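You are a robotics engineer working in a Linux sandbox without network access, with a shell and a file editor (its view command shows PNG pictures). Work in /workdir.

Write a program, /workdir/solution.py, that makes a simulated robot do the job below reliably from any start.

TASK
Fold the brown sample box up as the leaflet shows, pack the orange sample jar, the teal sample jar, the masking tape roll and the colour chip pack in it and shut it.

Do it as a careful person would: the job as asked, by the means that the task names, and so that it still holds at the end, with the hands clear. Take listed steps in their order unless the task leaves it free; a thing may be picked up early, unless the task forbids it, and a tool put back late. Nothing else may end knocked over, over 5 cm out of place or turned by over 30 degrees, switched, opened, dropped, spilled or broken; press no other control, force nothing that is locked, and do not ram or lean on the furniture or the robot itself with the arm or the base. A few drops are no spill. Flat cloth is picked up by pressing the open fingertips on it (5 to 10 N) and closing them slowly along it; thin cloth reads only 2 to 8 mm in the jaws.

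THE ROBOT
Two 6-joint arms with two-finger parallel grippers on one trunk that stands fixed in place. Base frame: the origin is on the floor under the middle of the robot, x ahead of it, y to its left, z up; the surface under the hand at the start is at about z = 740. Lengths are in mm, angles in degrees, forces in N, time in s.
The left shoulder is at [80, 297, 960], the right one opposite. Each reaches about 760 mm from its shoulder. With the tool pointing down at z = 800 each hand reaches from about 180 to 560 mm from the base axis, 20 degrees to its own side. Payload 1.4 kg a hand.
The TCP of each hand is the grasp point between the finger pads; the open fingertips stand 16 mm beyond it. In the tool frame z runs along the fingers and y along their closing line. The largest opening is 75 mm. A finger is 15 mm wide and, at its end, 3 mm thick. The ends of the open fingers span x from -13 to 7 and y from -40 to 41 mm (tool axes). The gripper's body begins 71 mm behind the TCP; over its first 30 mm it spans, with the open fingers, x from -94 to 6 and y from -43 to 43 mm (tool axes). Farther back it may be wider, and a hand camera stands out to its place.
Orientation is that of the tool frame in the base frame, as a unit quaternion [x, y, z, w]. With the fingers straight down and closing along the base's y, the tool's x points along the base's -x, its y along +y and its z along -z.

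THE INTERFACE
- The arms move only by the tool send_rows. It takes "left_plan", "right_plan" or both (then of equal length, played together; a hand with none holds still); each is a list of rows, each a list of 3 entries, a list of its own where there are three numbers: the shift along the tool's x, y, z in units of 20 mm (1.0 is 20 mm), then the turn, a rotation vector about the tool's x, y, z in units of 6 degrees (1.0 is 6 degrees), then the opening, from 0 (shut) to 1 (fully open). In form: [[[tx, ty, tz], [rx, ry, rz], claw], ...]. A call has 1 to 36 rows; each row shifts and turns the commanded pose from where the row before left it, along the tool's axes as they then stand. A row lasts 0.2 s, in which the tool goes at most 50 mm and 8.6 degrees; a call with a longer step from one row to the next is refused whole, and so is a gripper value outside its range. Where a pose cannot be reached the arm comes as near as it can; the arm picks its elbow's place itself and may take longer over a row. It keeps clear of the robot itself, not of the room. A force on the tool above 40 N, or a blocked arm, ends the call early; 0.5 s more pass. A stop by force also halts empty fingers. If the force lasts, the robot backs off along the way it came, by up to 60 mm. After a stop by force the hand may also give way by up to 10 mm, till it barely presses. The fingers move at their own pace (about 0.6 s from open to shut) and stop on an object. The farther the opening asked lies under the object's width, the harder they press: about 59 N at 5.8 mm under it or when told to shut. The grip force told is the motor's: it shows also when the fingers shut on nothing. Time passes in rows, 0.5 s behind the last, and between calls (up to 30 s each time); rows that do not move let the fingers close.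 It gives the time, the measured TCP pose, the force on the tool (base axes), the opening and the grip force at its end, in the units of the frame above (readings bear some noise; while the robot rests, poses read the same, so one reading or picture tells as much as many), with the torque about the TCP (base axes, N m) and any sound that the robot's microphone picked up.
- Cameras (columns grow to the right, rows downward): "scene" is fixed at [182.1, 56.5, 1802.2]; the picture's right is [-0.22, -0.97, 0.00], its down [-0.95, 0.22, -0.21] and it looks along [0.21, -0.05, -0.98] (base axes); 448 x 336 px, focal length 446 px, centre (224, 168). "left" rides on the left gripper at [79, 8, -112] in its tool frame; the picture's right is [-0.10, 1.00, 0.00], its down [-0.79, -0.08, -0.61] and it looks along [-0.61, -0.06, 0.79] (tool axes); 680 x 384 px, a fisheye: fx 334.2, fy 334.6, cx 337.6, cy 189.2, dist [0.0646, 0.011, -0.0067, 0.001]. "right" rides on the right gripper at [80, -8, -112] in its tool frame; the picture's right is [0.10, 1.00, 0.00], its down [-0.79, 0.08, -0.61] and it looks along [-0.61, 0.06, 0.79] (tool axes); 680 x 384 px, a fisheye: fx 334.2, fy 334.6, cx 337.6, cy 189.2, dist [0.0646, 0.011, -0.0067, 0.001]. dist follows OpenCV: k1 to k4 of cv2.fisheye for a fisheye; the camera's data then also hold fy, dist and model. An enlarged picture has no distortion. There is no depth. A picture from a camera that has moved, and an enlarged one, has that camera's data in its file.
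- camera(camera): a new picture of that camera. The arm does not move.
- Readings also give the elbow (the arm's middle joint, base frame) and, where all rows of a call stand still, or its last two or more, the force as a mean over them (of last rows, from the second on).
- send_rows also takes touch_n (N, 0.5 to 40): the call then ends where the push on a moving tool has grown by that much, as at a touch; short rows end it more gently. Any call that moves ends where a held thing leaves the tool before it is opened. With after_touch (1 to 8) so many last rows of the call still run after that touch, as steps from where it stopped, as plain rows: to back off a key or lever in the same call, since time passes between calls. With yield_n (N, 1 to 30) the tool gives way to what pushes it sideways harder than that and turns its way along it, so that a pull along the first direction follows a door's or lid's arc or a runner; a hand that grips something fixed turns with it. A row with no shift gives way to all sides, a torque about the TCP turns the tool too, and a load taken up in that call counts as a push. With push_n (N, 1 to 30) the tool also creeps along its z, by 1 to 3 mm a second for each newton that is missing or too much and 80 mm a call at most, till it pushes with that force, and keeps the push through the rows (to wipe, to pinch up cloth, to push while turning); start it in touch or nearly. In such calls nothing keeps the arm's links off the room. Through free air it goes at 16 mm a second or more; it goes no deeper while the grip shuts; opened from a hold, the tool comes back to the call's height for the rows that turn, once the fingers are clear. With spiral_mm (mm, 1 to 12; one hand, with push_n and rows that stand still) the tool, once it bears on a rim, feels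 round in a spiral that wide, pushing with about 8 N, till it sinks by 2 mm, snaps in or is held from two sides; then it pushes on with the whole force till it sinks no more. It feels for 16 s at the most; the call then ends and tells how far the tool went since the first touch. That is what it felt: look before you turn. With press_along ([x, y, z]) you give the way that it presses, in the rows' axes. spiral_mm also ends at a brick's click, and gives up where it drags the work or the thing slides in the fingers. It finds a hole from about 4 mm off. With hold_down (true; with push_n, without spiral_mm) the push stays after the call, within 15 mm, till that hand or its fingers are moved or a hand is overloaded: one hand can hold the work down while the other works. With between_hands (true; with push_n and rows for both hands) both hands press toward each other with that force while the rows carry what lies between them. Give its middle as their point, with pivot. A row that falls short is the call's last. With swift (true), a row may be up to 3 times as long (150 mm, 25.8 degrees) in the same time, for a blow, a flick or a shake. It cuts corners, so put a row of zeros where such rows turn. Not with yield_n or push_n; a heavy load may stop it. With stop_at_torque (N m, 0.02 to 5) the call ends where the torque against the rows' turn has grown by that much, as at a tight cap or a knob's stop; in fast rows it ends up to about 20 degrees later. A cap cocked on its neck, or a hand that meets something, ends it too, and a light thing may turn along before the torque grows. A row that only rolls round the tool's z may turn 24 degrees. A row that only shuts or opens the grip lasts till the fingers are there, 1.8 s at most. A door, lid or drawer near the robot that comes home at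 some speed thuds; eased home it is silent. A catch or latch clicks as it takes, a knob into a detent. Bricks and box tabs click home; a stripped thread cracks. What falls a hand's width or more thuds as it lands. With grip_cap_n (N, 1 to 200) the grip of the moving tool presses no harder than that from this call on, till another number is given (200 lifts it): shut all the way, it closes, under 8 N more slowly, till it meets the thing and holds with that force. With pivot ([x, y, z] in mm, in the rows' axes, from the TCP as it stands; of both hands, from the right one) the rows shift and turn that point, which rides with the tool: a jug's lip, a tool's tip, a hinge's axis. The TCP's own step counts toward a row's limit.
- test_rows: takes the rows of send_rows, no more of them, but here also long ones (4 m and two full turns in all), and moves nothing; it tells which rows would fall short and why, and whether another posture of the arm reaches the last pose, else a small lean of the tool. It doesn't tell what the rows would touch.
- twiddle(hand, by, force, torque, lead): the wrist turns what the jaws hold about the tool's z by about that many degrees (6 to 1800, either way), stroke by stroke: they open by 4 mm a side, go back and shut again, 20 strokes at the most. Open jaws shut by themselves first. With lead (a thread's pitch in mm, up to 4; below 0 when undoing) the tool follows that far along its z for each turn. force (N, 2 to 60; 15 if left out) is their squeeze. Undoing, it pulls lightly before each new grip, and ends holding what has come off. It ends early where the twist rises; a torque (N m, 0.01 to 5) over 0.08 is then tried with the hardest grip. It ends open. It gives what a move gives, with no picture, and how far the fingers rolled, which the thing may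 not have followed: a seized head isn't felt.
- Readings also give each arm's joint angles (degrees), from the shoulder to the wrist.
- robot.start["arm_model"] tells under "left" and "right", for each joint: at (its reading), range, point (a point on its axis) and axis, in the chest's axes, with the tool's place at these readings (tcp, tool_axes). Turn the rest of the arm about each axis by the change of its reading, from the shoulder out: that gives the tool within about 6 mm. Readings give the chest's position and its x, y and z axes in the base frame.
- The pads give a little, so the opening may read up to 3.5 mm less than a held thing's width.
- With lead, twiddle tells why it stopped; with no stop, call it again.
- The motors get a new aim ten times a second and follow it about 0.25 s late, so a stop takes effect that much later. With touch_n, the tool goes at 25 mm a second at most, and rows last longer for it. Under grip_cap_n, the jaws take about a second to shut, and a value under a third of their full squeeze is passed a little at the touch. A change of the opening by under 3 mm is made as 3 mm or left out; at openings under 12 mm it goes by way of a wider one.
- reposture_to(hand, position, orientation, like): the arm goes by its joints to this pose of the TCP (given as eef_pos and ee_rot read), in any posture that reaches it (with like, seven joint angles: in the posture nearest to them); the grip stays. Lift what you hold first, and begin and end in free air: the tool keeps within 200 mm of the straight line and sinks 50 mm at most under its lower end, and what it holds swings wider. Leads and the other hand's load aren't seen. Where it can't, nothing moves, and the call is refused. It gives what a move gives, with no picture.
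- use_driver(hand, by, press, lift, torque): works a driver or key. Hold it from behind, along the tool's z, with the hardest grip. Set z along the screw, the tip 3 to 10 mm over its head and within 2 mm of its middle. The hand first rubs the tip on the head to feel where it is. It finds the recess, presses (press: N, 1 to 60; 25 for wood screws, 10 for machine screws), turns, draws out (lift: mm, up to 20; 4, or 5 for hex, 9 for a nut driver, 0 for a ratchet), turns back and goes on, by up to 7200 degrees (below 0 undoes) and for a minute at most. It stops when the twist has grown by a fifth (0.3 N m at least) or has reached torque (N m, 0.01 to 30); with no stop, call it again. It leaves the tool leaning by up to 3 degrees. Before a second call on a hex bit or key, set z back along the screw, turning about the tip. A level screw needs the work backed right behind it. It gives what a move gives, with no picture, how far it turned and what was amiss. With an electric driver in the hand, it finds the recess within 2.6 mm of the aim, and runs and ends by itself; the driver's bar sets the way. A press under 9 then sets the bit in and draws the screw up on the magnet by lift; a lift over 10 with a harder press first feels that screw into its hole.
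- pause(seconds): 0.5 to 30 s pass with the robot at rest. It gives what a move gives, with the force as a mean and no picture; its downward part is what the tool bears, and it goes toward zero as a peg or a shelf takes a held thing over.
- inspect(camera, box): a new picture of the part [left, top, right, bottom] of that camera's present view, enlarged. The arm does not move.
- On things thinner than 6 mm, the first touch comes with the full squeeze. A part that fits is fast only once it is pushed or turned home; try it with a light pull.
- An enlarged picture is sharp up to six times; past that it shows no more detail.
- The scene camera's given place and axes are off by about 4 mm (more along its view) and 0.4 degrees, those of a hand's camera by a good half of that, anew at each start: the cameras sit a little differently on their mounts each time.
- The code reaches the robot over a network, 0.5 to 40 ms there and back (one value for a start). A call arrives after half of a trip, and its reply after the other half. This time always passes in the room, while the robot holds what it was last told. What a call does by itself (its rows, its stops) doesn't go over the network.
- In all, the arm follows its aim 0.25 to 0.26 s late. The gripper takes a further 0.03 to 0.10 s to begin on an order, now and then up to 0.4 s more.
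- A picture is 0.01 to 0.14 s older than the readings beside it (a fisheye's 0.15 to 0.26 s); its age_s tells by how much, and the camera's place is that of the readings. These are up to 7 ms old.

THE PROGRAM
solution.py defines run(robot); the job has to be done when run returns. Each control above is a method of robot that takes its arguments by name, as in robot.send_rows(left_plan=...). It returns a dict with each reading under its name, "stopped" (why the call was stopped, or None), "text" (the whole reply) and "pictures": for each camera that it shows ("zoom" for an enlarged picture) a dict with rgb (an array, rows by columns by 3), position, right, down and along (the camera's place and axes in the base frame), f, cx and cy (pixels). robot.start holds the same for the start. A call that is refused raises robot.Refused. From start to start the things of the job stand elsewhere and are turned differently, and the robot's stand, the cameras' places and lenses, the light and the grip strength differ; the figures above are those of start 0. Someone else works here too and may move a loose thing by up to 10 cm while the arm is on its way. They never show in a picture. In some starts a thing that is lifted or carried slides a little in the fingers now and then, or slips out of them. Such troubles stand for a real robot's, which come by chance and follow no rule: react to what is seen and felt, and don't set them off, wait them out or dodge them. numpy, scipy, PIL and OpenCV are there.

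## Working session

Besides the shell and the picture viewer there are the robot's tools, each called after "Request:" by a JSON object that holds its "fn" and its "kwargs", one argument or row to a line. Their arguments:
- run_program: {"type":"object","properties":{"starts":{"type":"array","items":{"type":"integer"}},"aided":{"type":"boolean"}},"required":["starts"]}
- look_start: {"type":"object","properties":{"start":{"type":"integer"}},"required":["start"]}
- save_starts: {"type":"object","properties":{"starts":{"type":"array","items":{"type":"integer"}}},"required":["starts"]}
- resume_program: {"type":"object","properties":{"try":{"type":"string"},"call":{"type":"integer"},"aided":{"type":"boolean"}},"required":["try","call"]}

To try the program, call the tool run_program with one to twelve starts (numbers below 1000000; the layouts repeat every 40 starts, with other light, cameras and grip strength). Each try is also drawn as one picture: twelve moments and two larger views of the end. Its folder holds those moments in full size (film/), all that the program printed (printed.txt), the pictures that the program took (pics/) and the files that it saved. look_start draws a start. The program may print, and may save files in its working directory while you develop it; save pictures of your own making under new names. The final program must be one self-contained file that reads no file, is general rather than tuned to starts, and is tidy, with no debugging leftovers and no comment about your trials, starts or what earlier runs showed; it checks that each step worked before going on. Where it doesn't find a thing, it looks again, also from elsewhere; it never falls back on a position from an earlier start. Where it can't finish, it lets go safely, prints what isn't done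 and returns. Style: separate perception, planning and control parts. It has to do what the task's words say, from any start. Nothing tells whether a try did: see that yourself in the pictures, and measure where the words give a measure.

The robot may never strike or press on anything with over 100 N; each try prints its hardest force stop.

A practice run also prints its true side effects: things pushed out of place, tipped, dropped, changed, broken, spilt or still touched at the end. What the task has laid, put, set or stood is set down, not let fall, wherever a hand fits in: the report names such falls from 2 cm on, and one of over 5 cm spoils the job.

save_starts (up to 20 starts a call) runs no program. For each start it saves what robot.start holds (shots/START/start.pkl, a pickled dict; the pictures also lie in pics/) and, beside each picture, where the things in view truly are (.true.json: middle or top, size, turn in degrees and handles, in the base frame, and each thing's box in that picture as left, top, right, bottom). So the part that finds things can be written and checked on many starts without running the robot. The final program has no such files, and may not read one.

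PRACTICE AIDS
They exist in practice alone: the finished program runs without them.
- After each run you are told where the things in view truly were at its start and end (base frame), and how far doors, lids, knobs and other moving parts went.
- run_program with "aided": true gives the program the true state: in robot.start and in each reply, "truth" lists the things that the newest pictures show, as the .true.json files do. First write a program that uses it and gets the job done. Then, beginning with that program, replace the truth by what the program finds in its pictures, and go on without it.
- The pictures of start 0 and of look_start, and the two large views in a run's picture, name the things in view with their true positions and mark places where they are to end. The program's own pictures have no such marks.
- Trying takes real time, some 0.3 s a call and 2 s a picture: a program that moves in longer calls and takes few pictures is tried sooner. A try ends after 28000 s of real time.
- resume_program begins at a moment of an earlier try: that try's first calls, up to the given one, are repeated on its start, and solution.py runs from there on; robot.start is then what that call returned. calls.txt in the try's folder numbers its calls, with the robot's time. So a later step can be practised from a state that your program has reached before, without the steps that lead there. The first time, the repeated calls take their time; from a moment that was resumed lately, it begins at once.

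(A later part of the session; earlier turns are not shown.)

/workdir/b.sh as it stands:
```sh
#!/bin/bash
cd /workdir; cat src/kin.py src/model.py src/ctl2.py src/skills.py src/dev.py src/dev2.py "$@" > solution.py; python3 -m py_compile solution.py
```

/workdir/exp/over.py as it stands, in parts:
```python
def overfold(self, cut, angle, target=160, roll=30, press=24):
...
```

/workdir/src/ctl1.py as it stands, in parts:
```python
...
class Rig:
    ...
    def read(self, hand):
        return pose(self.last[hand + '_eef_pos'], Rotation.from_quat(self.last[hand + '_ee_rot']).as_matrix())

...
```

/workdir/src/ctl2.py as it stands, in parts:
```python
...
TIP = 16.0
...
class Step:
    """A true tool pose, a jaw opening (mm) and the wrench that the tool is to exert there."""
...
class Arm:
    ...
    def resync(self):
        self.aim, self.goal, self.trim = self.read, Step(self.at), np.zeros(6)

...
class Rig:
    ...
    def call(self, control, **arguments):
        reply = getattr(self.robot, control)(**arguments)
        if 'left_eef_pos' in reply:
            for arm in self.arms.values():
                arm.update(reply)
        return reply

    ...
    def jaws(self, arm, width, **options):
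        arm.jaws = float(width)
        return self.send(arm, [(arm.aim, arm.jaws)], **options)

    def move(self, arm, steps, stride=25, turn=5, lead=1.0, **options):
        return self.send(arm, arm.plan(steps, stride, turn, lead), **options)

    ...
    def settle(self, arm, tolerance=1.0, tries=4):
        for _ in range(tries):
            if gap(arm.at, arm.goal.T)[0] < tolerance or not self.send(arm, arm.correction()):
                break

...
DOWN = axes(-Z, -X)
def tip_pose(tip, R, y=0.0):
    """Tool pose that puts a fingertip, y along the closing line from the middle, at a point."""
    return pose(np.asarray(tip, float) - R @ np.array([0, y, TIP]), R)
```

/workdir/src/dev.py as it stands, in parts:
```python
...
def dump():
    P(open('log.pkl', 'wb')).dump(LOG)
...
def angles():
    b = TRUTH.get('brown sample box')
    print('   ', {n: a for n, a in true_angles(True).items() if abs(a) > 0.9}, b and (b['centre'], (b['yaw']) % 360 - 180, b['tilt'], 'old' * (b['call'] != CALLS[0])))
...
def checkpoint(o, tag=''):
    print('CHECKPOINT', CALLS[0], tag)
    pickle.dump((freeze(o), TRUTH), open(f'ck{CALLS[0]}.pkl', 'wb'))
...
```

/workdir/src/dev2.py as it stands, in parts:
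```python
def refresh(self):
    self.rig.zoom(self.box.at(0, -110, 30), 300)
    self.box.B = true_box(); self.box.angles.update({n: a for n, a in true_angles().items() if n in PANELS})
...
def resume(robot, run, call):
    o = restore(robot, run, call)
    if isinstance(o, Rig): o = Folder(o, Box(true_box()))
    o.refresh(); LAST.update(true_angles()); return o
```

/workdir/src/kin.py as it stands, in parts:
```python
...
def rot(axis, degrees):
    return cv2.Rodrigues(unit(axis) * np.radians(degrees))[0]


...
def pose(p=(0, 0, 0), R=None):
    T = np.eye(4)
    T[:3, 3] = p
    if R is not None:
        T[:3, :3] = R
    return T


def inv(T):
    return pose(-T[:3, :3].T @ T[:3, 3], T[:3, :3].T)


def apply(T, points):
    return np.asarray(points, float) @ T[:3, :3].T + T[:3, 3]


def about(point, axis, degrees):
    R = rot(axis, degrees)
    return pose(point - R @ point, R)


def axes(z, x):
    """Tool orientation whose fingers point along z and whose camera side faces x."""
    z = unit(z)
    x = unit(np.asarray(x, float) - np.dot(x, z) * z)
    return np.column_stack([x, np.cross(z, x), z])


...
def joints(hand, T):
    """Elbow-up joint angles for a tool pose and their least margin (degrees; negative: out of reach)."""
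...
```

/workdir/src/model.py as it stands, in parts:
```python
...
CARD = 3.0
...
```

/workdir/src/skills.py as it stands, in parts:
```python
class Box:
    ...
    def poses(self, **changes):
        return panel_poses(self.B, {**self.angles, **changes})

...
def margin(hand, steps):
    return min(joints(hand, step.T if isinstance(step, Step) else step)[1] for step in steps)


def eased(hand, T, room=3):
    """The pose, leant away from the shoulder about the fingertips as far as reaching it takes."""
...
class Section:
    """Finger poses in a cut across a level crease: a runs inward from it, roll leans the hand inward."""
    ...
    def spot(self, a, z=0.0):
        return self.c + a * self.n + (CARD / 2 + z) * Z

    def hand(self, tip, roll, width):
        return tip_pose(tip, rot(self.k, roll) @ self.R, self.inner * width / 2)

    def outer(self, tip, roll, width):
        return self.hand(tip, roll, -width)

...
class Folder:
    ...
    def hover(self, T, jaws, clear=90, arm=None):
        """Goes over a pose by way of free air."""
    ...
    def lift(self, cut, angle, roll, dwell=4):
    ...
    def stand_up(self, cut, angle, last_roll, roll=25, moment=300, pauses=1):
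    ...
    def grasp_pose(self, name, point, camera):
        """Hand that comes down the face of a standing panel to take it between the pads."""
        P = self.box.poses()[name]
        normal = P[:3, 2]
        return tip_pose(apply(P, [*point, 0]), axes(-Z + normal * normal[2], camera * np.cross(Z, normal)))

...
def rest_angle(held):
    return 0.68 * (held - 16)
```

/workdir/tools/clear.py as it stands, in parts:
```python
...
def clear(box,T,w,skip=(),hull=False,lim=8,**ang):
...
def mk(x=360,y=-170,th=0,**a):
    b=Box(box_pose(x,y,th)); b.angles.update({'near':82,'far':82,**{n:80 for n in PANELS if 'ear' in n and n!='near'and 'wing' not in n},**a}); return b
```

Request:
{"fn": "resume_program", "kwargs": {
  "try": "048_start17",
  "call": 540,
  "aided": true
}}

```text
start 17: the program ran to its end; ended at 1179 s after 128 calls; force stops 0; side effects: none; picture: runs/050_start17/film.png
truly, at the start (base frame, mm): brown sample box middle [404.0, -114.0, 741.0], turned -171.0 degrees; orange sample jar middle [305.0, 228.0, 759.0], turned -87.0 degrees; brown sample box inside top [404.0, -115.0, 743.0], turned -171.0 degrees; teal sample jar middle [309.0, 152.0, 759.0], turned -87.0 degrees; masking tape roll middle [395.0, 231.0, 753.0], turned -177.0 degrees; colour chip pack middle [399.0, 155.0, 753.0], turned -87.0 degrees; brown sample box right front ear middle [270.0, -21.0, 741.0], turned to -0.0 degrees (shut 90.0, open 0.0); picking tray middle [355.0, 193.0, 747.0], turned -87.0 degrees; brown sample box right side middle [287.0, -132.0, 741.0], turned to -0.0 degrees (shut 90.0, open 0.0); brown sample box front wall middle [386.0, -2.0, 741.0], turned to -0.0 degrees (shut 90.0, open 0.0); brown sample box wall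 top middle [382.0, 28.0, 741.0], turned to 0.0 degrees (shut 90.0, open 0.0); brown sample box inner wall middle [377.0, 57.0, 741.0], turned to 0.0 degrees (shut 90.0, open 0.0); folded teal t-shirt middle [364.0, 478.0, 792.0], turned -90.0 degrees; brown sample box right back ear middle [305.0, -243.0, 741.0], turned to 0.0 degrees (shut 90.0, open 0.0); folded teal t-shirt middle [377.0, 477.0, 771.0], turned -89.0 degrees; folded teal t-shirt middle [368.0, 480.0, 750.0], turned -91.0 degrees
truly, at the end (base frame, mm): brown sample box middle [386.0, -173.0, 742.0], turned 171.0 degrees; orange sample jar middle [305.0, 228.0, 759.0], turned -87.0 degrees; brown sample box inside top [386.0, -175.0, 743.0], turned 171.0 degrees; teal sample jar middle [309.0, 152.0, 759.0], turned -87.0 degrees; masking tape roll middle [395.0, 231.0, 753.0], turned -177.0 degrees; colour chip pack middle [399.0, 155.0, 753.0], turned -87.0 degrees; brown sample box right lid wing middle [262.0, -381.0, 762.0], turned to 80.1 degrees (shut 90.0, open 0.0); brown sample box lid middle [352.0, -391.0, 741.0], turned to 0.0 degrees (shut 90.0, open 0.0); brown sample box lid flap middle [338.0, -478.0, 763.0], turned to 73.4 degrees (shut 90.0, open 0.0); brown sample box right back ear middle [311.0, -247.0, 768.0], turned to 86.2 degrees (shut 90.0, open 0.0); picking tray middle [355.0, 193.0, 747.0], turned -87.0 degrees; brown sample box back wall middle [368.0, -285.0, 742.0], turned to -0.0 degrees (shut 90.0, open 0.0); brown sample box left lid wing middle [441.0, -409.0, 762.0], turned to 79.8 degrees (shut 90.0, open 0.0); sanding block middle [307.0, -575.0, 758.0], turned -90.0 degrees; brown sample box left back ear middle [434.0, -267.0, 768.0], turned to 85.6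 degrees (shut 90.0, open 0.0); brown sample box right side middle [296.0, -159.0, 768.0], turned to 89.6 degrees (shut 90.0, open 0.0)
truly, parts that move: brown sample box right front ear turns from 90 (shut) to 0 (open) degrees: -0 at the start, -0 to 89.6 on the way, 89.6 at the end; brown sample box right side turns from 90 (shut) to 0 (open) degrees: -0 at the start, -0 to 89.7 on the way, 89.6 at the end; brown sample box front wall turns from 90 (shut) to 0 (open) degrees: -0 at the start, -0 to 89.5 on the way, 89.5 at the end; brown sample box wall top turns from 90 (shut) to 0 (open) degrees: 0 at the start, 0 to 80.5 on the way, 80.5 at the end; brown sample box inner wall turns from 90 (shut) to 0 (open) degrees: 0 at the start, 0 to 98.6 on the way, 98.6 at the end; brown sample box right back ear turns from 90 (shut) to 0 (open) degrees: 0 at the start, 0 to 87 on the way, 86.2 at the end; brown sample box back wall turns from 90 (shut) to 0 (open) degrees: -0 at the start, -1 to 0.1 on the way, -0 at the end; brown sample box left back ear turns from 90 (shut) to 0 (open) degrees: 86.3 at the start, 85.6 to 86.3 on the way, 85.6 at the end
lag [ 0.1 -0.5 -1.3  1.8 -0.  -0. ]
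556 levered a 2.0 z -0.1 roll 38.3 w 40.3 g 14 F [ 1. -2. 23.] {'flap': 42.3} [380.0, -171.0, 742.0] -7.0  
559 free a 5.2 z 50.2 roll 0.6 w 74.9 g 0 F [-5.  4.  0.] {'flap': 20.0} [380.0, -171.0, 742.0] -7.0  
572 levered a 0.5 z -0.3 roll 23.7 w 39.5 g 9 F [ 2. -3. 15.] {'flap': 48.3} [380.0, -169.0, 742.0] -7.0  
579 over a 22.9 z 13.9 roll 59.4 w 1.9 g 57 F [-0.  0.  5.] {'flap': 148.9} [386.0, -174.0, 742.0] -8.0  
583 free a 20.1 z 73.0 roll 0.3 w 44.5 g 0 F [-1.  0. -1.] {'flap': 89.1} [386.0, -174.0, 742.0] -8.0  
CHECKPOINT 584 
598 levered a 1.7 z -4.9 roll 39.4 w 36.1 g 0 F [-5.  1. 27.] {'far wing': 8.9, 'flap': 75.9} [386.0, -173.0, 742.0] -8.0  
601 free a 1.3 z 50.9 roll 1.8 w 74.9 g 0 F [-6.  1.  1.] {'far wing': 6.9, 'flap': 71.8} [385.0, -167.0, 742.0] -8.0  
616 levered a 1.3 z -2.0 roll 24.5 w 41.8 g 11 F [-1. -0. 18.] {'far wing': 36.0} [385.0, -166.0, 742.0] -8.0  
620 over a 28.9 z 26.9 roll 60.7 w 3.4 g 57 F [ 1.  1. 13.] {'back': -1.0, 'lid': -2.8, 'far wing': 137.6, 'flap': 73.0} [390.0, -164.0, 744.0] -8.0 2 
624 free a 15.3 z 84.4 roll 1.0 w 44.8 g 0 F [ 0. -1. -1.] {'back': -0.0, 'lid': 0.0, 'far wing': 80.1} [393.0, -171.0, 742.0] -9.0  
CHECKPOINT 625 
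639 levered a 1.8 z 0.6 roll 39.1 w 39.5 g 14 F [-2.  0. 16.] {'near wing': 42.3} [395.0, -172.0, 742.0] -8.0  
642 free a 7.7 z 52.1 roll -0.3 w 74.9 g 0 F [ 4. -0. -0.] {'near wing': 20.1} [395.0, -172.0, 742.0] -9.0  
659 levered a 1.2 z -0.3 roll 24.1 w 39.5 g 11 F [-3.  0. 12.] {'near wing': 48.7} [395.0, -172.0, 742.0] -9.0  
663 over a 18.6 z 19.6 roll 45.5 w 1.9 g 57 F [-2. -0.  4.] {'near wing': 134.9} [396.0, -178.0, 742.0] -10.0  
667 free a 25.5 z 80.0 roll -12.1 w 45.2 g 0 F [ 1.  2. -2.] {'near wing': 80.1} [386.0, -173.0, 742.0] -9.0  
CHECKPOINT 668
```

```bash
cd /workdir
cat > exp/lid.py <<'E'
def hold_front(self, press=8):
    rig, arm, box = self.rig, self.rig.arms['left'], self.box
    cut = Section(box, 'front', 53, 0, -1, 25)
    T = cut.hand(cut.spot(3.4, 25), 0, 0)
    self.hover(T @ pose([0, 0, -45]), 40, arm=arm)
    rig.move(arm, [T]); rig.settle(arm, 1.5)
    rig.jaws(arm, 0, grip_cap_n=200)
    rig.move(arm, [Step(T, 0, -press * Z)], lead=0)
    self.note('holding', arm=arm)
    return T

def let_front(self, T):
    rig, arm, box = self.rig, self.rig.arms['left'], self.box
    rig.move(arm, [Step(T)], lead=0)
    rig.jaws(arm, 26)
    up = T @ pose([0, 0, -38])
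    out = pose(box.B[:3, :3] @ [0, 70, 10]) @ up
    rig.move(arm, [up, out])
    self.note('let go', arm=arm)

def raise_lid(self, top=84):
    rig, arm, box = self.rig, self.arm, self.box
    T = self.grasp_pose('flap', (-25, -326), 1)
    T = max((self.grasp_pose('flap', (-25, -326), c) for c in (1, -1)), key=lambda T: margin('right', [T]))
    carried = lambda angle: box.poses(back=angle)['flap'] @ inv(box.poses()['flap']) @ T
    print([round(margin('right', [carried(a)])) for a in range(0, 91, 10)])
    self.hover(T @ pose([0, 0, -40]), 36)
    rig.move(arm, [T]); rig.settle(arm); rig.jaws(arm, 0, grip_cap_n=200)
    top = max(a for a in range(30, top + 1, 2) if margin('right', [carried(b) for b in range(0, a + 1, 2)]) > 2)
    rig.move(arm, [carried(a) for a in np.linspace(0, top, 15)])
    self.note('up')
    rig.call('pause', seconds=10)
    rest = rest_angle(top)
    rig.move(arm, [carried(a) for a in np.linspace(top, rest, 6)])
    rig.jaws(arm, 36)
    rig.move(arm, [eased('right', carried(rest) @ pose([0, 0, -40]))])
    self.note('free')
E
cat > exp/e38.py <<'E'
def run(robot):
    f = resume(robot,'050',668); box=f.box; rig=f.rig; arm=f.arm
    try:
        note=Folder.note; Folder.note=lambda s,t,*a,**k: note(s,t,*a,**k) if t not in('rolled','over') else None
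        overfold(f,Section(box,'flap',45.7,-25,1),box.angles['flap'],165); f.refresh()
        overfold(f,Section(box,'near wing',45.1,-238,-1),box.angles['near wing'],153); f.refresh()
        overfold(f,Section(box,'far wing',45.1,-238,1),box.angles['far wing'],153); f.refresh(); checkpoint(f)
        T=hold_front(f); raise_lid(f); f.refresh(); checkpoint(f)
    except Failure as e: print(e)
    finally: dump()
E
./b.sh exp/over.py exp/lid.py exp/e38.py
```

```text
(no output)
```

Request:
{"fn": "resume_program", "kwargs": {
  "try": "050_start17",
  "call": 668,
  "aided": true
}}

```text
start 17: the program ran to its end; ended at 1324 s after 91 calls; force stops 0; side effects: sample box front is still touched; sample box inner is still touched; picture: runs/051_start17/film.png
truly, at the start (base frame, mm): brown sample box middle [404.0, -114.0, 741.0], turned -171.0 degrees; orange sample jar middle [305.0, 228.0, 759.0], turned -87.0 degrees; brown sample box inside top [404.0, -115.0, 743.0], turned -171.0 degrees; teal sample jar middle [309.0, 152.0, 759.0], turned -87.0 degrees; masking tape roll middle [395.0, 231.0, 753.0], turned -177.0 degrees; colour chip pack middle [399.0, 155.0, 753.0], turned -87.0 degrees; brown sample box right front ear middle [270.0, -21.0, 741.0], turned to -0.0 degrees (shut 90.0, open 0.0); picking tray middle [355.0, 193.0, 747.0], turned -87.0 degrees; brown sample box right side middle [287.0, -132.0, 741.0], turned to -0.0 degrees (shut 90.0, open 0.0); brown sample box front wall middle [386.0, -2.0, 741.0], turned to -0.0 degrees (shut 90.0, open 0.0); brown sample box wall top middle [382.0, 28.0, 741.0], turned to 0.0 degrees (shut 90.0, open 0.0); brown sample box inner wall middle [377.0, 57.0, 741.0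], turned to 0.0 degrees (shut 90.0, open 0.0); folded teal t-shirt middle [364.0, 478.0, 792.0], turned -90.0 degrees; brown sample box right back ear middle [305.0, -243.0, 741.0], turned to 0.0 degrees (shut 90.0, open 0.0); folded teal t-shirt middle [377.0, 477.0, 771.0], turned -89.0 degrees; folded teal t-shirt middle [368.0, 480.0, 750.0], turned -91.0 degrees
truly, at the end (base frame, mm): brown sample box middle [385.0, -161.0, 741.0], turned 170.0 degrees; orange sample jar middle [305.0, 228.0, 759.0], turned -87.0 degrees; brown sample box inside top [385.0, -162.0, 743.0], turned 170.0 degrees; teal sample jar middle [309.0, 152.0, 759.0], turned -87.0 degrees; masking tape roll middle [395.0, 231.0, 753.0], turned -177.0 degrees; colour chip pack middle [399.0, 155.0, 753.0], turned -87.0 degrees; brown sample box inner wall middle [399.0, -82.0, 770.0], turned to 100.1 degrees (shut 90.0, open 0.0); brown sample box front wall middle [400.0, -75.0, 768.0], turned to 89.7 degrees (shut 90.0, open 0.0); brown sample box wall top middle [399.0, -78.0, 795.0], turned to 80.4 degrees (shut 90.0, open 0.0); brown sample box right front ear middle [338.0, -68.0, 768.0], turned to 89.6 degrees (shut 90.0, open 0.0); brown sample box left front ear middle [460.0, -89.0, 768.0], turned to 89.6 degrees (shut 90.0, open 0.0); brown sample box lid flap middle [335.0, -447.0, 800.0], turned to 102.9 degrees (shut 90.0, open 0.0); brown sample box right side middle [295.0, -145.0, 768.0], turned to 89.6 degrees (shut 90.0, open 0.0); brown sample box right lid wing middle [261.0, -361.0, 787.0], turned to 86.3 degrees (shut 90.0, open 0.0); brown sample box lid middle [348.0, -376.0, 766.0], turned to -1.4 degrees (shut 90.0, open 0.0); brown sample box left side middle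 [475.0, -176.0, 768.0], turned to 89.7 degrees (shut 90.0, open 0.0)
truly, parts that move: brown sample box right front ear turns from 90 (shut) to 0 (open) degrees: -0 at the start, -0 to 89.9 on the way, 89.6 at the end; brown sample box right side turns from 90 (shut) to 0 (open) degrees: -0 at the start, -0 to 89.7 on the way, 89.6 at the end; brown sample box front wall turns from 90 (shut) to 0 (open) degrees: -0 at the start, -0 to 90.4 on the way, 89.7 at the end; brown sample box wall top turns from 90 (shut) to 0 (open) degrees: 0 at the start, 0 to 80.5 on the way, 80.4 at the end; brown sample box inner wall turns from 90 (shut) to 0 (open) degrees: 0 at the start, 0 to 100.1 on the way, 100.1 at the end; brown sample box right back ear turns from 90 (shut) to 0 (open) degrees: 0 at the start, 0 to 87 on the way, 86.2 at the end; brown sample box back wall turns from 90 (shut) to 0 (open) degrees: -0 at the start, -1 to 0.1 on the way, -0 at the end; brown sample box left back ear turns from 90 (shut) to 0 (open) degrees: 86.3 at the start, 85.5 to 86.3 on the way, 85.5 at the end
682 over 24 35 a 64.6 z -1.9 roll 21.7 w 30.0 g 0 F [-0. -9. 22.] {'flap': 159.5} [386.0, -169.0, 742.0] -9.0  
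684 over 15 29 a 67.2 z -1.7 roll 11.1 w 24.7 g 0 F [-1. -8. 22.] {'flap': 171.8} [386.0, -166.0, 742.0] -9.0  
687 free a 54.5 z 71.0 roll 3.5 w 74.9 g 0 F [ 0.  1. -2.] {'flap': 103.5} [386.0, -162.0, 742.0] -9.0  
702 over 27 37 a 50.1 z -1.0 roll 28.6 w 33.4 g 0 F [-1. -1. 14.] {'near wing': 135.5} [386.0, -162.0, 742.0] -9.0  
704 over 23 33 a 49.6 z -1.2 roll 24.9 w 30.0 g 0 F [-1. -1. 14.] {'near wing': 144.6} [386.0, -162.0, 742.0] -9.0  
707 free a 60.7 z 71.9 roll 1.3 w 74.9 g 0 F [ 1.  1. -3.] {'near wing': 86.4} [386.0, -162.0, 742.0] -9.0  
720 over 27 37 a 68.3 z -8.1 roll 26.4 w 33.8 g 0 F [-5.  4. 37.] {'far wing': 149.2} [386.0, -162.0, 742.0] -9.0  
722 over 23 33 a 68.1 z -8.0 roll 22.4 w 29.6 g 0 F [-3.  2. 35.] {'far wing': 157.0} [386.0, -162.0, 742.0] -9.0  
725 free a 51.3 z 71.9 roll 4.4 w 74.9 g 0 F [-0. -1. -2.] {'far wing': 94.1} [386.0, -162.0, 742.0] -9.0  
CHECKPOINT 726 
741 holding off [-5.1  0.8 -7.3] rot [ 0.3  0.9 -0.2] w 8.7 g 57 F [ 2. -3.  8.] {'front': 90.2, 'inner': 100.1} [386.0, -159.0, 741.0] -9.0  
[54, 54, 46, 34, 19, 0, -20, -39, -56, -72]
753 up off [ 3.2 -0.6 -1.5] rot [-0.3 -0.2  1. ] w 2.3 g 57 F [-4. -3. -0.] {'lid': 13.6, 'flap': 101.1} [387.0, -160.0, 742.0] -9.0 1 
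758 free off [ 4.1 -0.8 -0.5] rot [-0.5 -1.5  0.5] w 36.1 g 0 F [-0. -1. -2.] {'front': 89.7, 'lid': -1.4, 'flap': 102.9} [385.0, -161.0, 741.0] -10.0  
CHECKPOINT 759
```

```bash
cd /workdir && cat > tmp/q.py <<'E'
exec(open('/workdir/tools/clear.py').read())
for x,y,th in ((385,-161,-10),(380,-176,0),(444,-176,0),(400,-240,0)):
  b=mk(x,y,th,near=90,far=90,front=90,top=85,inner=95,flap=100,**{'near wing':90,'far wing':90})
  print(x,y,th)
  for cam in (1,-1):
   for pitch in (0,15,30):
    o=[]
    for tot,tilt in ((12,50),(30,55),(50,55),(70,55),(90,50),(110,40),(130,30),(150,15),(180,0)):
      ang=dict(back=min(tot,90),lid=max(tot-90,0))
      P=b.poses(**ang)['lid']; tip=apply(P,[0,-139.3-130,-4.5])
      R=b.B[:3,:3]@rot(X,tilt)@rot(Y,-pitch)@axes(-Z,-cam*X)
      T=tip_pose(tip,R); q,m=joints('right',T)
      c=clear(b,T,0,lim=0,**ang)
      o.append(f"{round(m)}{'*' if c else ''}")
    print('  ',cam,pitch,o,q.round())
E
python3 tmp/q.py
```

```text
385 -161 -10
   1 0 ['17*', '7*', '7*', '12', '25', '35', '40', '38', '37'] [25. 39. 90. 51. 90. 35.]
   1 15 ['36*', '26*', '27*', '32*', '38*', '51*', '53', '57', '55'] [ 29.  29. 107.  33.  99.  38.]
   1 30 ['32*', '28*', '28*', '30*', '34*', '35*', '38*', '45*', '53*'] [ 34.  21. 122.  15. 110.  40.]
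   -1 0 ['-9*', '-7*', '-13*', '-25', '-49', '-53', '-38', '-27', '-19'] [  33.   26.  112.   42.   90. -137.]
   -1 15 ['-13*', '-12*', '-22*', '-40*', '-54*', '-37', '-26', '-20', '-14'] [  39.   21.  125.   24.  101. -132.]
   -1 30 ['-22*', '-24*', '-39*', '-58*', '-32*', '-23*', '-17*', '-14*', '-11'] [  45.   21.  136.    5.  114. -129.]
380 -176 0
   1 0 ['-3*', '-11*', '-9*', '-4', '10', '22', '32', '35', '39'] [25. 37. 95. 49. 90. 25.]
   1 15 ['18*', '9*', '10*', '17*', '33*', '45*', '53', '55', '59'] [ 28.  25. 113.  29.  97.  27.]
   1 30 ['33*', '29*', '28*', '28*', '35*', '43*', '41*', '43*', '46*'] [ 32.  16. 129.   8. 105.  29.]
   -1 0 ['-4*', '-2*', '-6*', '-14', '-31', '-51', '-56', '-41', '-31'] [  31.   22.  118.   40.   90. -149.]
   -1 15 ['-7*', '-5*', '-11*', '-22*', '-45*', '-58', '-44', '-34', '-27'] [  36.   16.  133.   19.   99. -145.]
   -1 30 ['-13*', '-13*', '-22*', '-40*', '-57*', '-42*', '-33*', '-28*', '-25'] [  41.   15.  146.   -5.  109. -143.]
444 -176 0
   1 0 ['-21*', '-29*', '-30*', '-14', '2', '15', '24', '27', '30'] [21. 49. 73. 58. 90. 21.]
   1 15 ['12*', '3*', '7*', '16*', '32*', '42*', '49', '50', '53'] [24. 36. 96. 35. 96. 23.]
   1 30 ['32*', '28*', '28*', '29*', '36*', '50*', '55*', '57*', '60*'] [ 27.  26. 115.  12. 103.  24.]
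   -1 0 ['-10*', '-8*', '-12*', '-20', '-36', '-53', '-57', '-45', '-36'] [  26.   32.  102.   46.   90. -154.]
   -1 15 ['-15*', '-14*', '-21*', '-32*', '-52*', '-57', '-46', '-39', '-33'] [  30.   25.  120.   22.   97. -151.]
   -1 30 ['-27*', '-28*', '-38*', '-55*', '-50*', '-41*', '-36*', '-34*', '-32'] [  33.   23.  134.   -3.  106. -150.]
400 -240 0
   1 0 ['-26*', '-34*', '-38*', '-21', '-5', '11', '23', '32', '40'] [15. 36. 96. 48. 90. 15.]
   1 15 ['-4*', '-13*', '-7*', '1*', '18*', '33*', '45', '52', '60'] [ 17.  24. 115.  27.  94.  17.]
   1 30 ['23*', '13*', '17*', '27*', '32*', '44*', '47*', '44*', '43*'] [ 20.  14. 132.   5. 100.  17.]
   -1 0 ['-8*', '-17*', '-15*', '-10', '-20', '-37', '-54', '-55', '-43'] [  19.   21.  120.   39.   90. -161.]
   -1 15 ['-3*', '-1*', '-5*', '-13*', '-30*', '-48', '-61', '-49', '-40'] [  22.   13.  137.   16.   96. -158.]
   -1 30 ['-8*', '-7*', '-13*', '-25*', '-47*', '-61*', '-50*', '-43*', '-39*'] [  26.   12.  152.  -11.  103. -157.]
```

```bash
cd /workdir && cat >> exp/lid.py <<'E'

def on_lid(self, total, force=0, r=135, off=0, down=0):
    box = self.box
    P = box.poses(back=min(total, 90), lid=max(total - 90, 0))['lid']
    tip = apply(P, [0, -139.3 - r, -3.5 - off])
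    tilt = np.interp(total, (70, 90, 110, 130, 150, 180), (55, 50, 40, 30, 15, 0))
    pitch = np.interp(total, (110, 180), (20, 5))
    R = box.B[:3, :3] @ rot(X, tilt) @ rot(Y, -pitch) @ DOWN
    return Step(tip_pose(tip, R), 0, force * P[:3, 2] - down * Z, tip)
E
cat > exp/e39.py <<'E'
def run(robot):
    f = resume(robot,'051',759); box=f.box; rig=f.rig; arm=f.arm; left=rig.arms['left']
    try:
        print(box.angles)
        H=left.goal.T
        f.hover(on_lid(f,6,r=200).T,0,clear=130)
        rig.move(arm,[on_lid(f,3,r=190),on_lid(f,3)],stride=12); f.note('under')
        for g in ((15,30,45),(60,75,90),(100,110,120)):
            rig.move(arm,[on_lid(f,a,2) for a in g],stride=15); f.note('push %d'%g[-1])
        checkpoint(f)
        let_front(f,H)
        for g in ((130,),(140,),(150,),(160,),(170,),(176,),(180,)):
            rig.move(arm,[on_lid(f,a,2.5) for a in g],stride=10); f.note('push %d'%g[-1])
        checkpoint(f)
        for F in (10,18):
            rig.move(arm,[on_lid(f,180,F)],lead=0); f.note('press')
        rig.call('pause',seconds=10)
        rig.move(arm,[on_lid(f,180,0)],lead=0); rig.move(arm,[on_lid(f,180,0,off=100)]); f.note('free')
        rig.call('pause',seconds=10); f.note('later'); checkpoint(f)
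    except Failure as e: print(e)
    finally: dump()
E
./b.sh exp/over.py exp/lid.py exp/e39.py
```

```text
(no output)
```

Request:
{"fn": "resume_program", "kwargs": {
  "try": "051_start17",
  "call": 759,
  "aided": true
}}

```text
start 17: the program ran to its end; ended at 1381 s after 44 calls; force stops 0; side effects: kit block was pushed out of place; sample box lid is still touched; picture: runs/052_start17/film.png
truly, at the start (base frame, mm): brown sample box middle [404.0, -114.0, 741.0], turned -171.0 degrees; orange sample jar middle [305.0, 228.0, 759.0], turned -87.0 degrees; brown sample box inside top [404.0, -115.0, 743.0], turned -171.0 degrees; teal sample jar middle [309.0, 152.0, 759.0], turned -87.0 degrees; masking tape roll middle [395.0, 231.0, 753.0], turned -177.0 degrees; colour chip pack middle [399.0, 155.0, 753.0], turned -87.0 degrees; brown sample box right front ear middle [270.0, -21.0, 741.0], turned to -0.0 degrees (shut 90.0, open 0.0); picking tray middle [355.0, 193.0, 747.0], turned -87.0 degrees; brown sample box right side middle [287.0, -132.0, 741.0], turned to -0.0 degrees (shut 90.0, open 0.0); brown sample box front wall middle [386.0, -2.0, 741.0], turned to -0.0 degrees (shut 90.0, open 0.0); brown sample box wall top middle [382.0, 28.0, 741.0], turned to 0.0 degrees (shut 90.0, open 0.0); brown sample box inner wall middle [377.0, 57.0, 741.0], turned to 0.0 degrees (shut 90.0, open 0.0); folded teal t-shirt middle [364.0, 478.0, 792.0], turned -90.0 degrees; brown sample box right back ear middle [305.0, -243.0, 741.0], turned to 0.0 degrees (shut 90.0, open 0.0); folded teal t-shirt middle [377.0, 477.0, 771.0], turned -89.0 degrees; folded teal t-shirt middle [368.0, 480.0, 750.0], turned -91.0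 degrees
truly, at the end (base frame, mm): brown sample box middle [445.0, 12.0, 741.0], turned 168.0 degrees; orange sample jar middle [304.0, 235.0, 759.0], turned -85.0 degrees; brown sample box inside top [444.0, 11.0, 743.0], turned 168.0 degrees; teal sample jar middle [310.0, 159.0, 759.0], turned -86.0 degrees; masking tape roll middle [394.0, 240.0, 753.0], turned -176.0 degrees; colour chip pack middle [400.0, 164.0, 753.0], turned -86.0 degrees; brown sample box lid flap middle [423.0, -92.0, 919.0], turned to 104.1 degrees (shut 90.0, open 0.0); brown sample box right side middle [354.0, 31.0, 768.0], turned to 88.7 degrees (shut 90.0, open 0.0); brown sample box lid middle [418.0, -116.0, 845.0], turned to 68.8 degrees (shut 90.0, open 0.0); brown sample box right back ear middle [366.0, -57.0, 769.0], turned to 87.4 degrees (shut 90.0, open 0.0); brown sample box right lid wing middle [335.0, -78.0, 847.0], turned to 84.9 degrees (shut 90.0, open 0.0); brown sample box right front ear middle [400.0, 107.0, 769.0], turned to 89.6 degrees (shut 90.0, open 0.0); brown sample box back wall middle [422.0, -96.0, 752.0], turned to 23.9 degrees (shut 90.0, open 0.0); brown sample box wall top middle [462.0, 94.0, 795.0], turned to 80.1 degrees (shut 90.0, open 0.0); brown sample box inner wall middle [461.0, 90.0, 770.0], turned to 99.0 degrees (shut 90.0, open 0.0); brown sample box left lid wing middle [506.0, -113.0, 847.0], turned to 93.8 degrees (shut 90.0, open 0.0)
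truly, parts that move: brown sample box right front ear turns from 90 (shut) to 0 (open) degrees: -0 at the start, -0 to 89.6 on the way, 89.6 at the end; brown sample box right side turns from 90 (shut) to 0 (open) degrees: -0 at the start, -0 to 89.6 on the way, 88.7 at the end; brown sample box front wall turns from 90 (shut) to 0 (open) degrees: -0 at the start, -0 to 90.4 on the way, 89.6 at the end; brown sample box wall top turns from 90 (shut) to 0 (open) degrees: 0 at the start, 0 to 80.5 on the way, 80.1 at the end; brown sample box inner wall turns from 90 (shut) to 0 (open) degrees: 0 at the start, 0 to 100.1 on the way, 99 at the end; brown sample box right back ear turns from 90 (shut) to 0 (open) degrees: 0 at the start, 0 to 132.2 on the way, 87.4 at the end; brown sample box right lid wing turns from 90 (shut) to 0 (open) degrees: 80.1 at the start, 80 to 144.7 on the way, 84.9 at the end; brown sample box lid turns from 90 (shut) to 0 (open) degrees: 0 at the start, -1.4 to 101.7 on the way, 68.8 at the end
ar': 89.6, 'near back ear': 86.2}
769 under off [ 0.6 -4.5 17.3] rot [ 0.6  0.5 -1.3] w 0.0 g 43 F [-1. -6.  6.] {'lid': -0.7} [385.0, -161.0, 741.0] -10.0  
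771 push 45 off [2.7 3.7 1. ] rot [ 0.4 -0.3 -0.1] w 0.0 g 44 F [ 2. -6. -2.] {'back': 38.6, 'front': 90.4, 'lid': 9.2} [385.0, -161.0, 743.0] -10.0 1 
773 push 90 off [-1.5  5.8  4.1] rot [ 1.2 -0.7  1.3] w 0.0 g 44 F [ 3. -4.  1.] {'back': 84.1, 'lid': 10.0} [385.0, -161.0, 742.0] -10.0  
775 push 120 off [-7.2  6.9 -2.7] rot [1.3 1.2 1.3] w 0.0 g 43 F [-5. -1. -0.] {'back': 90.5, 'lid': 31.6} [385.0, -161.0, 742.0] -10.0  
CHECKPOINT 775 
779 let go off [ -7.2   6.9 -10.8] rot [2.  1.8 0.3] w 25.5 g 0 F [ 3. -3. -1.] {'near back ear': 87.5, 'back': 49.8, 'inner': 99.0, 'lid': 13.8} [435.0, 0.0, 742.0] -15.0  
781 push 130 off [-4.4  4.5 -5.4] rot [0.7 0.6 0.8] w 0.0 g 43 F [-5. -1. -1.] {'back': 53.4, 'lid': 14.9} [435.0, 0.0, 741.0] -15.0  
783 push 140 off [-4.4  4.3 -4.1] rot [0.7 0.6 0.8] w 0.0 g 43 F [-3. -2. -1.] {'back': 58.5, 'lid': 16.3} [436.0, 0.0, 741.0] -15.0  
785 push 150 off [-0.6  5.7  2.3] rot [ 1.5 -0.5  0.5] w 0.0 g 43 F [-5. -3.  3.] {'back': 60.5, 'lid': 22.4} [437.0, 2.0, 741.0] -14.0  
787 push 160 off [-1.5  6.5  3.6] rot [ 1.9 -0.2  0.2] w 0.0 g 43 F [-4. -3.  3.] {'back': 29.9, 'lid': 66.6} [438.0, 2.0, 742.0] -14.0  
789 push 170 off [-2.2  3.5  5.5] rot [1.2 0.5 0.4] w 0.0 g 43 F [-6. -4.  5.] {'back': 9.0, 'lid': 93.7, 'far back ear': 89.2} [439.0, 3.0, 741.0] -13.0  
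791 push 176 off [-0.6  3.8 18.9] rot [2.6 0.7 0.6] w 0.0 g 43 F [-5. -5. 12.] {'near back ear': 90.1, 'far back ear': 90.9} [443.0, 8.0, 741.0] -13.0  
793 push 180 off [-2.8  1.4 28.3] rot [2.8 1.3 0.2] w 0.0 g 43 F [-6. -7. 17.] {'near back ear': 91.6, 'far back ear': 91.7} [443.0, 8.0, 741.0] -12.0  
CHECKPOINT 793 
795 press off [-3.   1.  27.6] rot [2.6 1.4 0.2] w 0.0 g 43 F [-4. -6. 22.] {'near back ear': 92.5, 'flap': 107.4} [443.0, 8.0, 741.0] -12.0  
797 press off [-4.1 -0.  25.1] rot [2.4 1.6 0.2] w 0.0 g 43 F [-4. -6. 27.] {'near back ear': 95.1, 'back': 7.9, 'lid': 94.7, 'far back ear': 94.4, 'flap': 116.9} [443.0, 8.0, 741.0] -12.0  
801 free off [4.7 0.7 0.1] rot [ 0.4 -1.2  0.4] w 0.0 g 43 F [ 0.  0. -2.] {'near': 88.7, 'near back ear': 87.4, 'back': 23.3, 'near wing': 84.9, 'lid': 70.2, 'far back ear': 103.2, 'flap': 104.1} [445.0, 12.0, 741.0] -12.0  
803 later off [ 0.2 -0.9  1.8] rot [-0.2 -0.2  0.3] w 0.0 g 43 F [-0. -1. -2.] {'lid': 68.8} [445.0, 12.0, 742.0] -12.0  
CHECKPOINT 803
```

```bash
cd /workdir
cat >> exp/lid.py <<'E'

def backstop(self, press=14):
    rig, arm, box = self.rig, self.rig.arms['left'], self.box
    cut = Section(box, 'front', 53, 0, -1, 20)
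    foot = cut.spot(-50, -CARD)
    T = cut.outer(foot, -45, 60)
    self.hover(pose(-25 * cut.n + 40 * Z) @ T, 60, arm=arm)
    rig.move(arm, [pose(3 * Z) @ T], stride=12); rig.settle(arm, 1.5)
    rig.move(arm, [Step(T, 60, -press * Z, foot)], lead=0)
    self.note('stop', arm=arm)
    return T

def iron(self, total, scale=1.0):
    r = np.interp(total, (90, 110, 130, 150, 170), (40, 55, 85, 120, 140))
    return on_lid(self, total, scale * 380 / max(r, 70), r)
E
cat > exp/e40.py <<'E'
def run(robot):
    f = resume(robot,'052',775); box=f.box; rig=f.rig; arm=f.arm; left=rig.arms['left']
    try:
        H=left.goal.T
        rig.move(arm,[on_lid(f,128,2)],stride=15); rig.call('pause',seconds=10); f.note('held')
        rig.move(arm,[on_lid(f,a) for a in (110,90,70,55)],stride=15); f.note('rest')
        rig.move(left, [Step(H)], lead=0); rig.jaws(left, 36); rig.move(left,[H@pose([0,0,-55])]); f.refresh()
        S=backstop(f); f.refresh(); checkpoint(f)
        rig.move(arm,[on_lid(f,55,0,r=100,off=15),on_lid(f,55,0,r=45,off=5)],stride=15); f.note('low')
        for g in ((70,),(80,90),(100,110),(120,130),(140,),(150,),(160,),(170,),(176,),(180,)):
            rig.move(arm,[iron(f,a) for a in g],stride=10); f.note('push %d'%g[-1])
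        checkpoint(f)
        for F in (10,18):
            rig.move(arm,[on_lid(f,180,F,140)],lead=0); f.note('press')
        rig.call('pause',seconds=10)
        rig.move(arm,[on_lid(f,180,0,140)],lead=0); rig.move(arm,[on_lid(f,180,0,140,off=30)],stride=5); f.note('free')
        checkpoint(f)
    except Failure as e: print(e)
    finally: dump()
E
./b.sh exp/over.py exp/lid.py exp/e40.py
```

```text
(no output)
```

Request:
{"fn": "resume_program", "kwargs": {
  "try": "052_start17",
  "call": 775,
  "aided": true
}}

```text
start 17: the program ran to its end; ended at 1406 s after 55 calls; force stops 0; side effects: kit block was pushed out of place; sample box lid is still touched; picture: runs/053_start17/film.png
truly, at the start (base frame, mm): brown sample box middle [404.0, -114.0, 741.0], turned -171.0 degrees; orange sample jar middle [305.0, 228.0, 759.0], turned -87.0 degrees; brown sample box inside top [404.0, -115.0, 743.0], turned -171.0 degrees; teal sample jar middle [309.0, 152.0, 759.0], turned -87.0 degrees; masking tape roll middle [395.0, 231.0, 753.0], turned -177.0 degrees; colour chip pack middle [399.0, 155.0, 753.0], turned -87.0 degrees; brown sample box right front ear middle [270.0, -21.0, 741.0], turned to -0.0 degrees (shut 90.0, open 0.0); picking tray middle [355.0, 193.0, 747.0], turned -87.0 degrees; brown sample box right side middle [287.0, -132.0, 741.0], turned to -0.0 degrees (shut 90.0, open 0.0); brown sample box front wall middle [386.0, -2.0, 741.0], turned to -0.0 degrees (shut 90.0, open 0.0); brown sample box wall top middle [382.0, 28.0, 741.0], turned to 0.0 degrees (shut 90.0, open 0.0); brown sample box inner wall middle [377.0, 57.0, 741.0], turned to 0.0 degrees (shut 90.0, open 0.0); folded teal t-shirt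 middle [364.0, 478.0, 792.0], turned -90.0 degrees; brown sample box right back ear middle [305.0, -243.0, 741.0], turned to 0.0 degrees (shut 90.0, open 0.0); folded teal t-shirt middle [377.0, 477.0, 771.0], turned -89.0 degrees; folded teal t-shirt middle [368.0, 480.0, 750.0], turned -91.0 degrees
truly, at the end (base frame, mm): brown sample box middle [389.0, -156.0, 742.0], turned 172.0 degrees; orange sample jar middle [305.0, 228.0, 759.0], turned -87.0 degrees; brown sample box inside top [389.0, -158.0, 743.0], turned 172.0 degrees; teal sample jar middle [309.0, 152.0, 759.0], turned -87.0 degrees; masking tape roll middle [395.0, 231.0, 753.0], turned -177.0 degrees; colour chip pack middle [399.0, 155.0, 753.0], turned -87.0 degrees; brown sample box front wall middle [402.0, -70.0, 768.0], turned to 89.6 degrees (shut 90.0, open 0.0); brown sample box lid flap middle [400.0, -87.0, 802.0], turned to 102.9 degrees (shut 90.0, open 0.0); brown sample box inner wall middle [401.0, -77.0, 770.0], turned to 99.0 degrees (shut 90.0, open 0.0); brown sample box wall top middle [402.0, -73.0, 795.0], turned to 80.1 degrees (shut 90.0, open 0.0); brown sample box lid middle [388.0, -165.0, 809.0], turned to 82.7 degrees (shut 90.0, open 0.0); brown sample box right front ear middle [340.0, -64.0, 768.0], turned to 89.6 degrees (shut 90.0, open 0.0); brown sample box right lid wing middle [302.0, -145.0, 790.0], turned to 87.9 degrees (shut 90.0, open 0.0); brown sample box left lid wing middle [474.0, -171.0, 790.0], turned to 93.7 degrees (shut 90.0, open 0.0); brown sample box right side middle [299.0, -142.0, 768.0], turned to 89.6 degrees (shut 90.0, open 0.0); brown sample box left side middle [480.0, -169.0, 768.0], turned to 89.7 degrees (shut 90.0, open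 0.0)
truly, parts that move: brown sample box right front ear turns from 90 (shut) to 0 (open) degrees: -0 at the start, -0 to 89.9 on the way, 89.6 at the end; brown sample box right side turns from 90 (shut) to 0 (open) degrees: -0 at the start, -0 to 89.6 on the way, 89.6 at the end; brown sample box front wall turns from 90 (shut) to 0 (open) degrees: -0 at the start, -0 to 90.4 on the way, 89.6 at the end; brown sample box wall top turns from 90 (shut) to 0 (open) degrees: 0 at the start, 0 to 80.4 on the way, 80.1 at the end; brown sample box inner wall turns from 90 (shut) to 0 (open) degrees: 0 at the start, 0 to 100.1 on the way, 99 at the end; brown sample box right back ear turns from 90 (shut) to 0 (open) degrees: 0 at the start, 0 to 90 on the way, 90 at the end; brown sample box left front ear turns from 90 (shut) to 0 (open) degrees: 89.6 at the start, 89.6 to 89.9 on the way, 89.6 at the end; brown sample box lid flap turns from 90 (shut) to 0 (open) degrees: 102.9 at the start, 102.8 to 102.9 on the way, 102.9 at the end
779 held off [-7.3  0.7 -0.3] rot [0.1 1.3 0.1] w 0.0 g 42 F [-5. -4.  3.] {'lid': 36.4} [385.0, -160.0, 742.0] -10.0  
781 rest off [0.4 0.9 1.4] rot [-0.4  0.   0.1] w 0.0 g 44 F [-2.  4.  1.] {'lid': 17.6} [385.0, -160.0, 741.0] -10.0  
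799 stop off [-3.2  3.  -7.1] rot [0.6 0.3 0. ] w 58.9 g 0 F [-0.  2. 17.] {'back': 44.2, 'inner': 99.1} [385.0, -160.0, 741.0] -10.0  
CHECKPOINT 800 
802 low off [-4.4  0.7  0.3] rot [0.  0.6 0.2] w 0.0 g 43 F [-1. -0.  2.] {} [386.0, -158.0, 741.0] -10.0  
804 push 70 off [-2.7 11.3  8.8] rot [ 2.5 -0.2  1. ] w 0.0 g 43 F [ 2. -4. -2.] {'near back ear': 88.2, 'back': 67.5, 'lid': 19.1} [386.0, -156.0, 741.0] -10.0  
806 push 90 off [-4.4 14.2  9.1] rot [ 4.  -0.6  2.3] w 0.0 g 43 F [ 3. -3. -2.] {'near back ear': 89.2, 'back': 84.3, 'lid': 22.9} [386.0, -156.0, 742.0] -10.0  
808 push 110 off [-6.5 12.2  3. ] rot [3.2 0.1 2.2] w 0.0 g 43 F [-1. -1. -2.] {'back': 90.2, 'lid': 25.2} [386.0, -156.0, 741.0] -10.0  
810 push 130 off [-4.4  3.3 -2.7] rot [0.5 0.3 0.6] w 0.0 g 43 F [-5. -2.  1.] {'lid': 42.3} [388.0, -161.0, 754.0] -9.0 9 
812 push 140 off [-3.6  2.1 -4.7] rot [0.2 0.3 0.7] w 0.0 g 42 F [-4. -3. -1.] {'near wing': 87.6, 'lid': 53.3} [389.0, -161.0, 754.0] -8.0 8 
814 push 150 off [-3.1 -0.6 -6.7] rot [-0.3  0.6  0.7] w 0.0 g 43 F [-4. -3.  1.] {'lid': 60.2} [389.0, -156.0, 742.0] -8.0  
816 push 160 off [-3.9 -3.5 -5.5] rot [-1.1  0.6  0.1] w 0.0 g 43 F [-4. -2.  0.] {'lid': 69.8} [389.0, -156.0, 742.0] -8.0  
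818 push 170 off [-3.7 -3.5 -6.4] rot [-1.2  0.6  0.2] w 0.0 g 43 F [-4. -4.  0.] {'lid': 81.0} [389.0, -156.0, 742.0] -8.0  
820 push 176 off [-3.8 -3.8 -5.8] rot [-1.2  0.7  0. ] w 0.0 g 43 F [-4. -3.  0.] {'lid': 87.0} [389.0, -156.0, 741.0] -8.0  
822 push 180 off [-4.2 -4.8 -5.6] rot [-1.   0.7 -0.1] w 0.0 g 43 F [-5. -3.  1.] {'lid': 91.2} [389.0, -156.0, 741.0] -8.0  
CHECKPOINT 822 
824 press off [-4.2 -5.  -8.4] rot [-1.2  1.  -0. ] w 0.0 g 43 F [-2. -1.  4.] {'lid': 92.3} [389.0, -156.0, 741.0] -8.0  
826 press off [-4.3 -5.4 -9.4] rot [-1.4  1.  -0. ] w 0.0 g 43 F [ 2.  1. 13.] {} [389.0, -156.0, 741.0] -8.0  
830 free off [-0.9 -2.  -5.7] rot [-0.7  0.3  0.1] w 0.0 g 43 F [ 1.  0. -2.] {'lid': 82.7} [389.0, -156.0, 742.0] -8.0  
CHECKPOINT 830
```

```bash
cd /workdir
cat >> exp/lid.py <<'E'

def raise_lid(self, top=80):
    rig, arm, box = self.rig, self.arm, self.box
    carried = lambda T, angle: box.poses(back=angle)['flap'] @ inv(box.poses()['flap']) @ T
    options = [self.grasp_pose('flap', (-10, -326), c) @ about(np.array([0, 0, TIP]), Y, p) for c in (1, -1) for p in (0, -10, -20, 10, 20)]
    T = max(options, key=lambda T: margin('right', [carried(T, a) for a in range(0, top + 1, 10)]))
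    print([round(margin('right', [carried(T, a)])) for a in range(0, 91, 10)], T[:3, 2])
    self.hover(T @ pose([0, 0, -40]), 36)
    rig.move(arm, [T]); rig.settle(arm); rig.jaws(arm, 0, grip_cap_n=200)
    top = max(a for a in range(30, top + 1, 2) if margin('right', [carried(T, b) for b in range(0, a + 1, 2)]) > 2)
    rig.move(arm, [carried(T, a) for a in np.linspace(0, top, 15)])
    self.note('up')
    rig.call('pause', seconds=10)
    rest = rest_angle(top)
    rig.move(arm, [carried(T, a) for a in np.linspace(top, rest, 6)])
    rig.jaws(arm, 36)
    rig.move(arm, [eased('right', carried(T, rest) @ pose([0, 0, -40]))])
    self.note('free')
    return rest
E
cat > exp/e41.py <<'E'
def run(robot):
    f = resume(robot,'048',540); box=f.box; rig=f.rig; arm=f.arm; left=rig.arms['left']
    try:
        arm.resync(); rig.move(arm,[pose([0,0,70])@arm.goal.T])
        note=Folder.note; Folder.note=lambda s,t,*a,**k: note(s,t,*a,**k) if t in('over','free','up','rest','held') or t.startswith('over 2') else None
        cut=lambda: Section(box,'far wing',45.1,-238,-1,0)
        f.lift(cut(),0,40); f.refresh()
        f.stand_up(cut(),box.angles['far wing'],58); f.refresh()
        cut=lambda: Section(box,'near wing',45.1,-238,-1,0)
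        f.lift(cut(),0,40); f.refresh()
        f.stand_up(cut(),box.angles['near wing'],45); f.refresh()
        overfold(f,cut(),box.angles['near wing'],153); f.refresh(); checkpoint(f)
        cut=lambda: Section(box,'flap',45.7,-15,1)
        f.lift(cut(),0,40); f.refresh(); checkpoint(f)
        f.stand_up(cut(),box.angles['flap'],10,roll=10); f.refresh(); checkpoint(f)
        H=hold_front(f); rest=raise_lid(f); f.refresh(); checkpoint(f)
        rig.move(arm,[on_lid(f,rest,r=200,off=-30),on_lid(f,rest-10,r=190),on_lid(f,rest-10)],stride=15)
        rig.move(arm,[on_lid(f,a,2) for a in (45,60,75,90,100,110,120)],stride=15)
        rig.call('pause',seconds=10); f.note('held')
        rig.move(arm,[on_lid(f,a) for a in (110,90,70,55)],stride=15); f.note('rest')
        rig.move(left, [Step(H)], lead=0); rig.jaws(left, 36); rig.move(left,[H@pose([0,0,-55])]); f.refresh()
        S=backstop(f); f.refresh(); checkpoint(f)
    except Failure as e: print(e)
    finally: dump()
E
./b.sh exp/over.py exp/lid.py exp/e41.py
```

```text
(no output)
```

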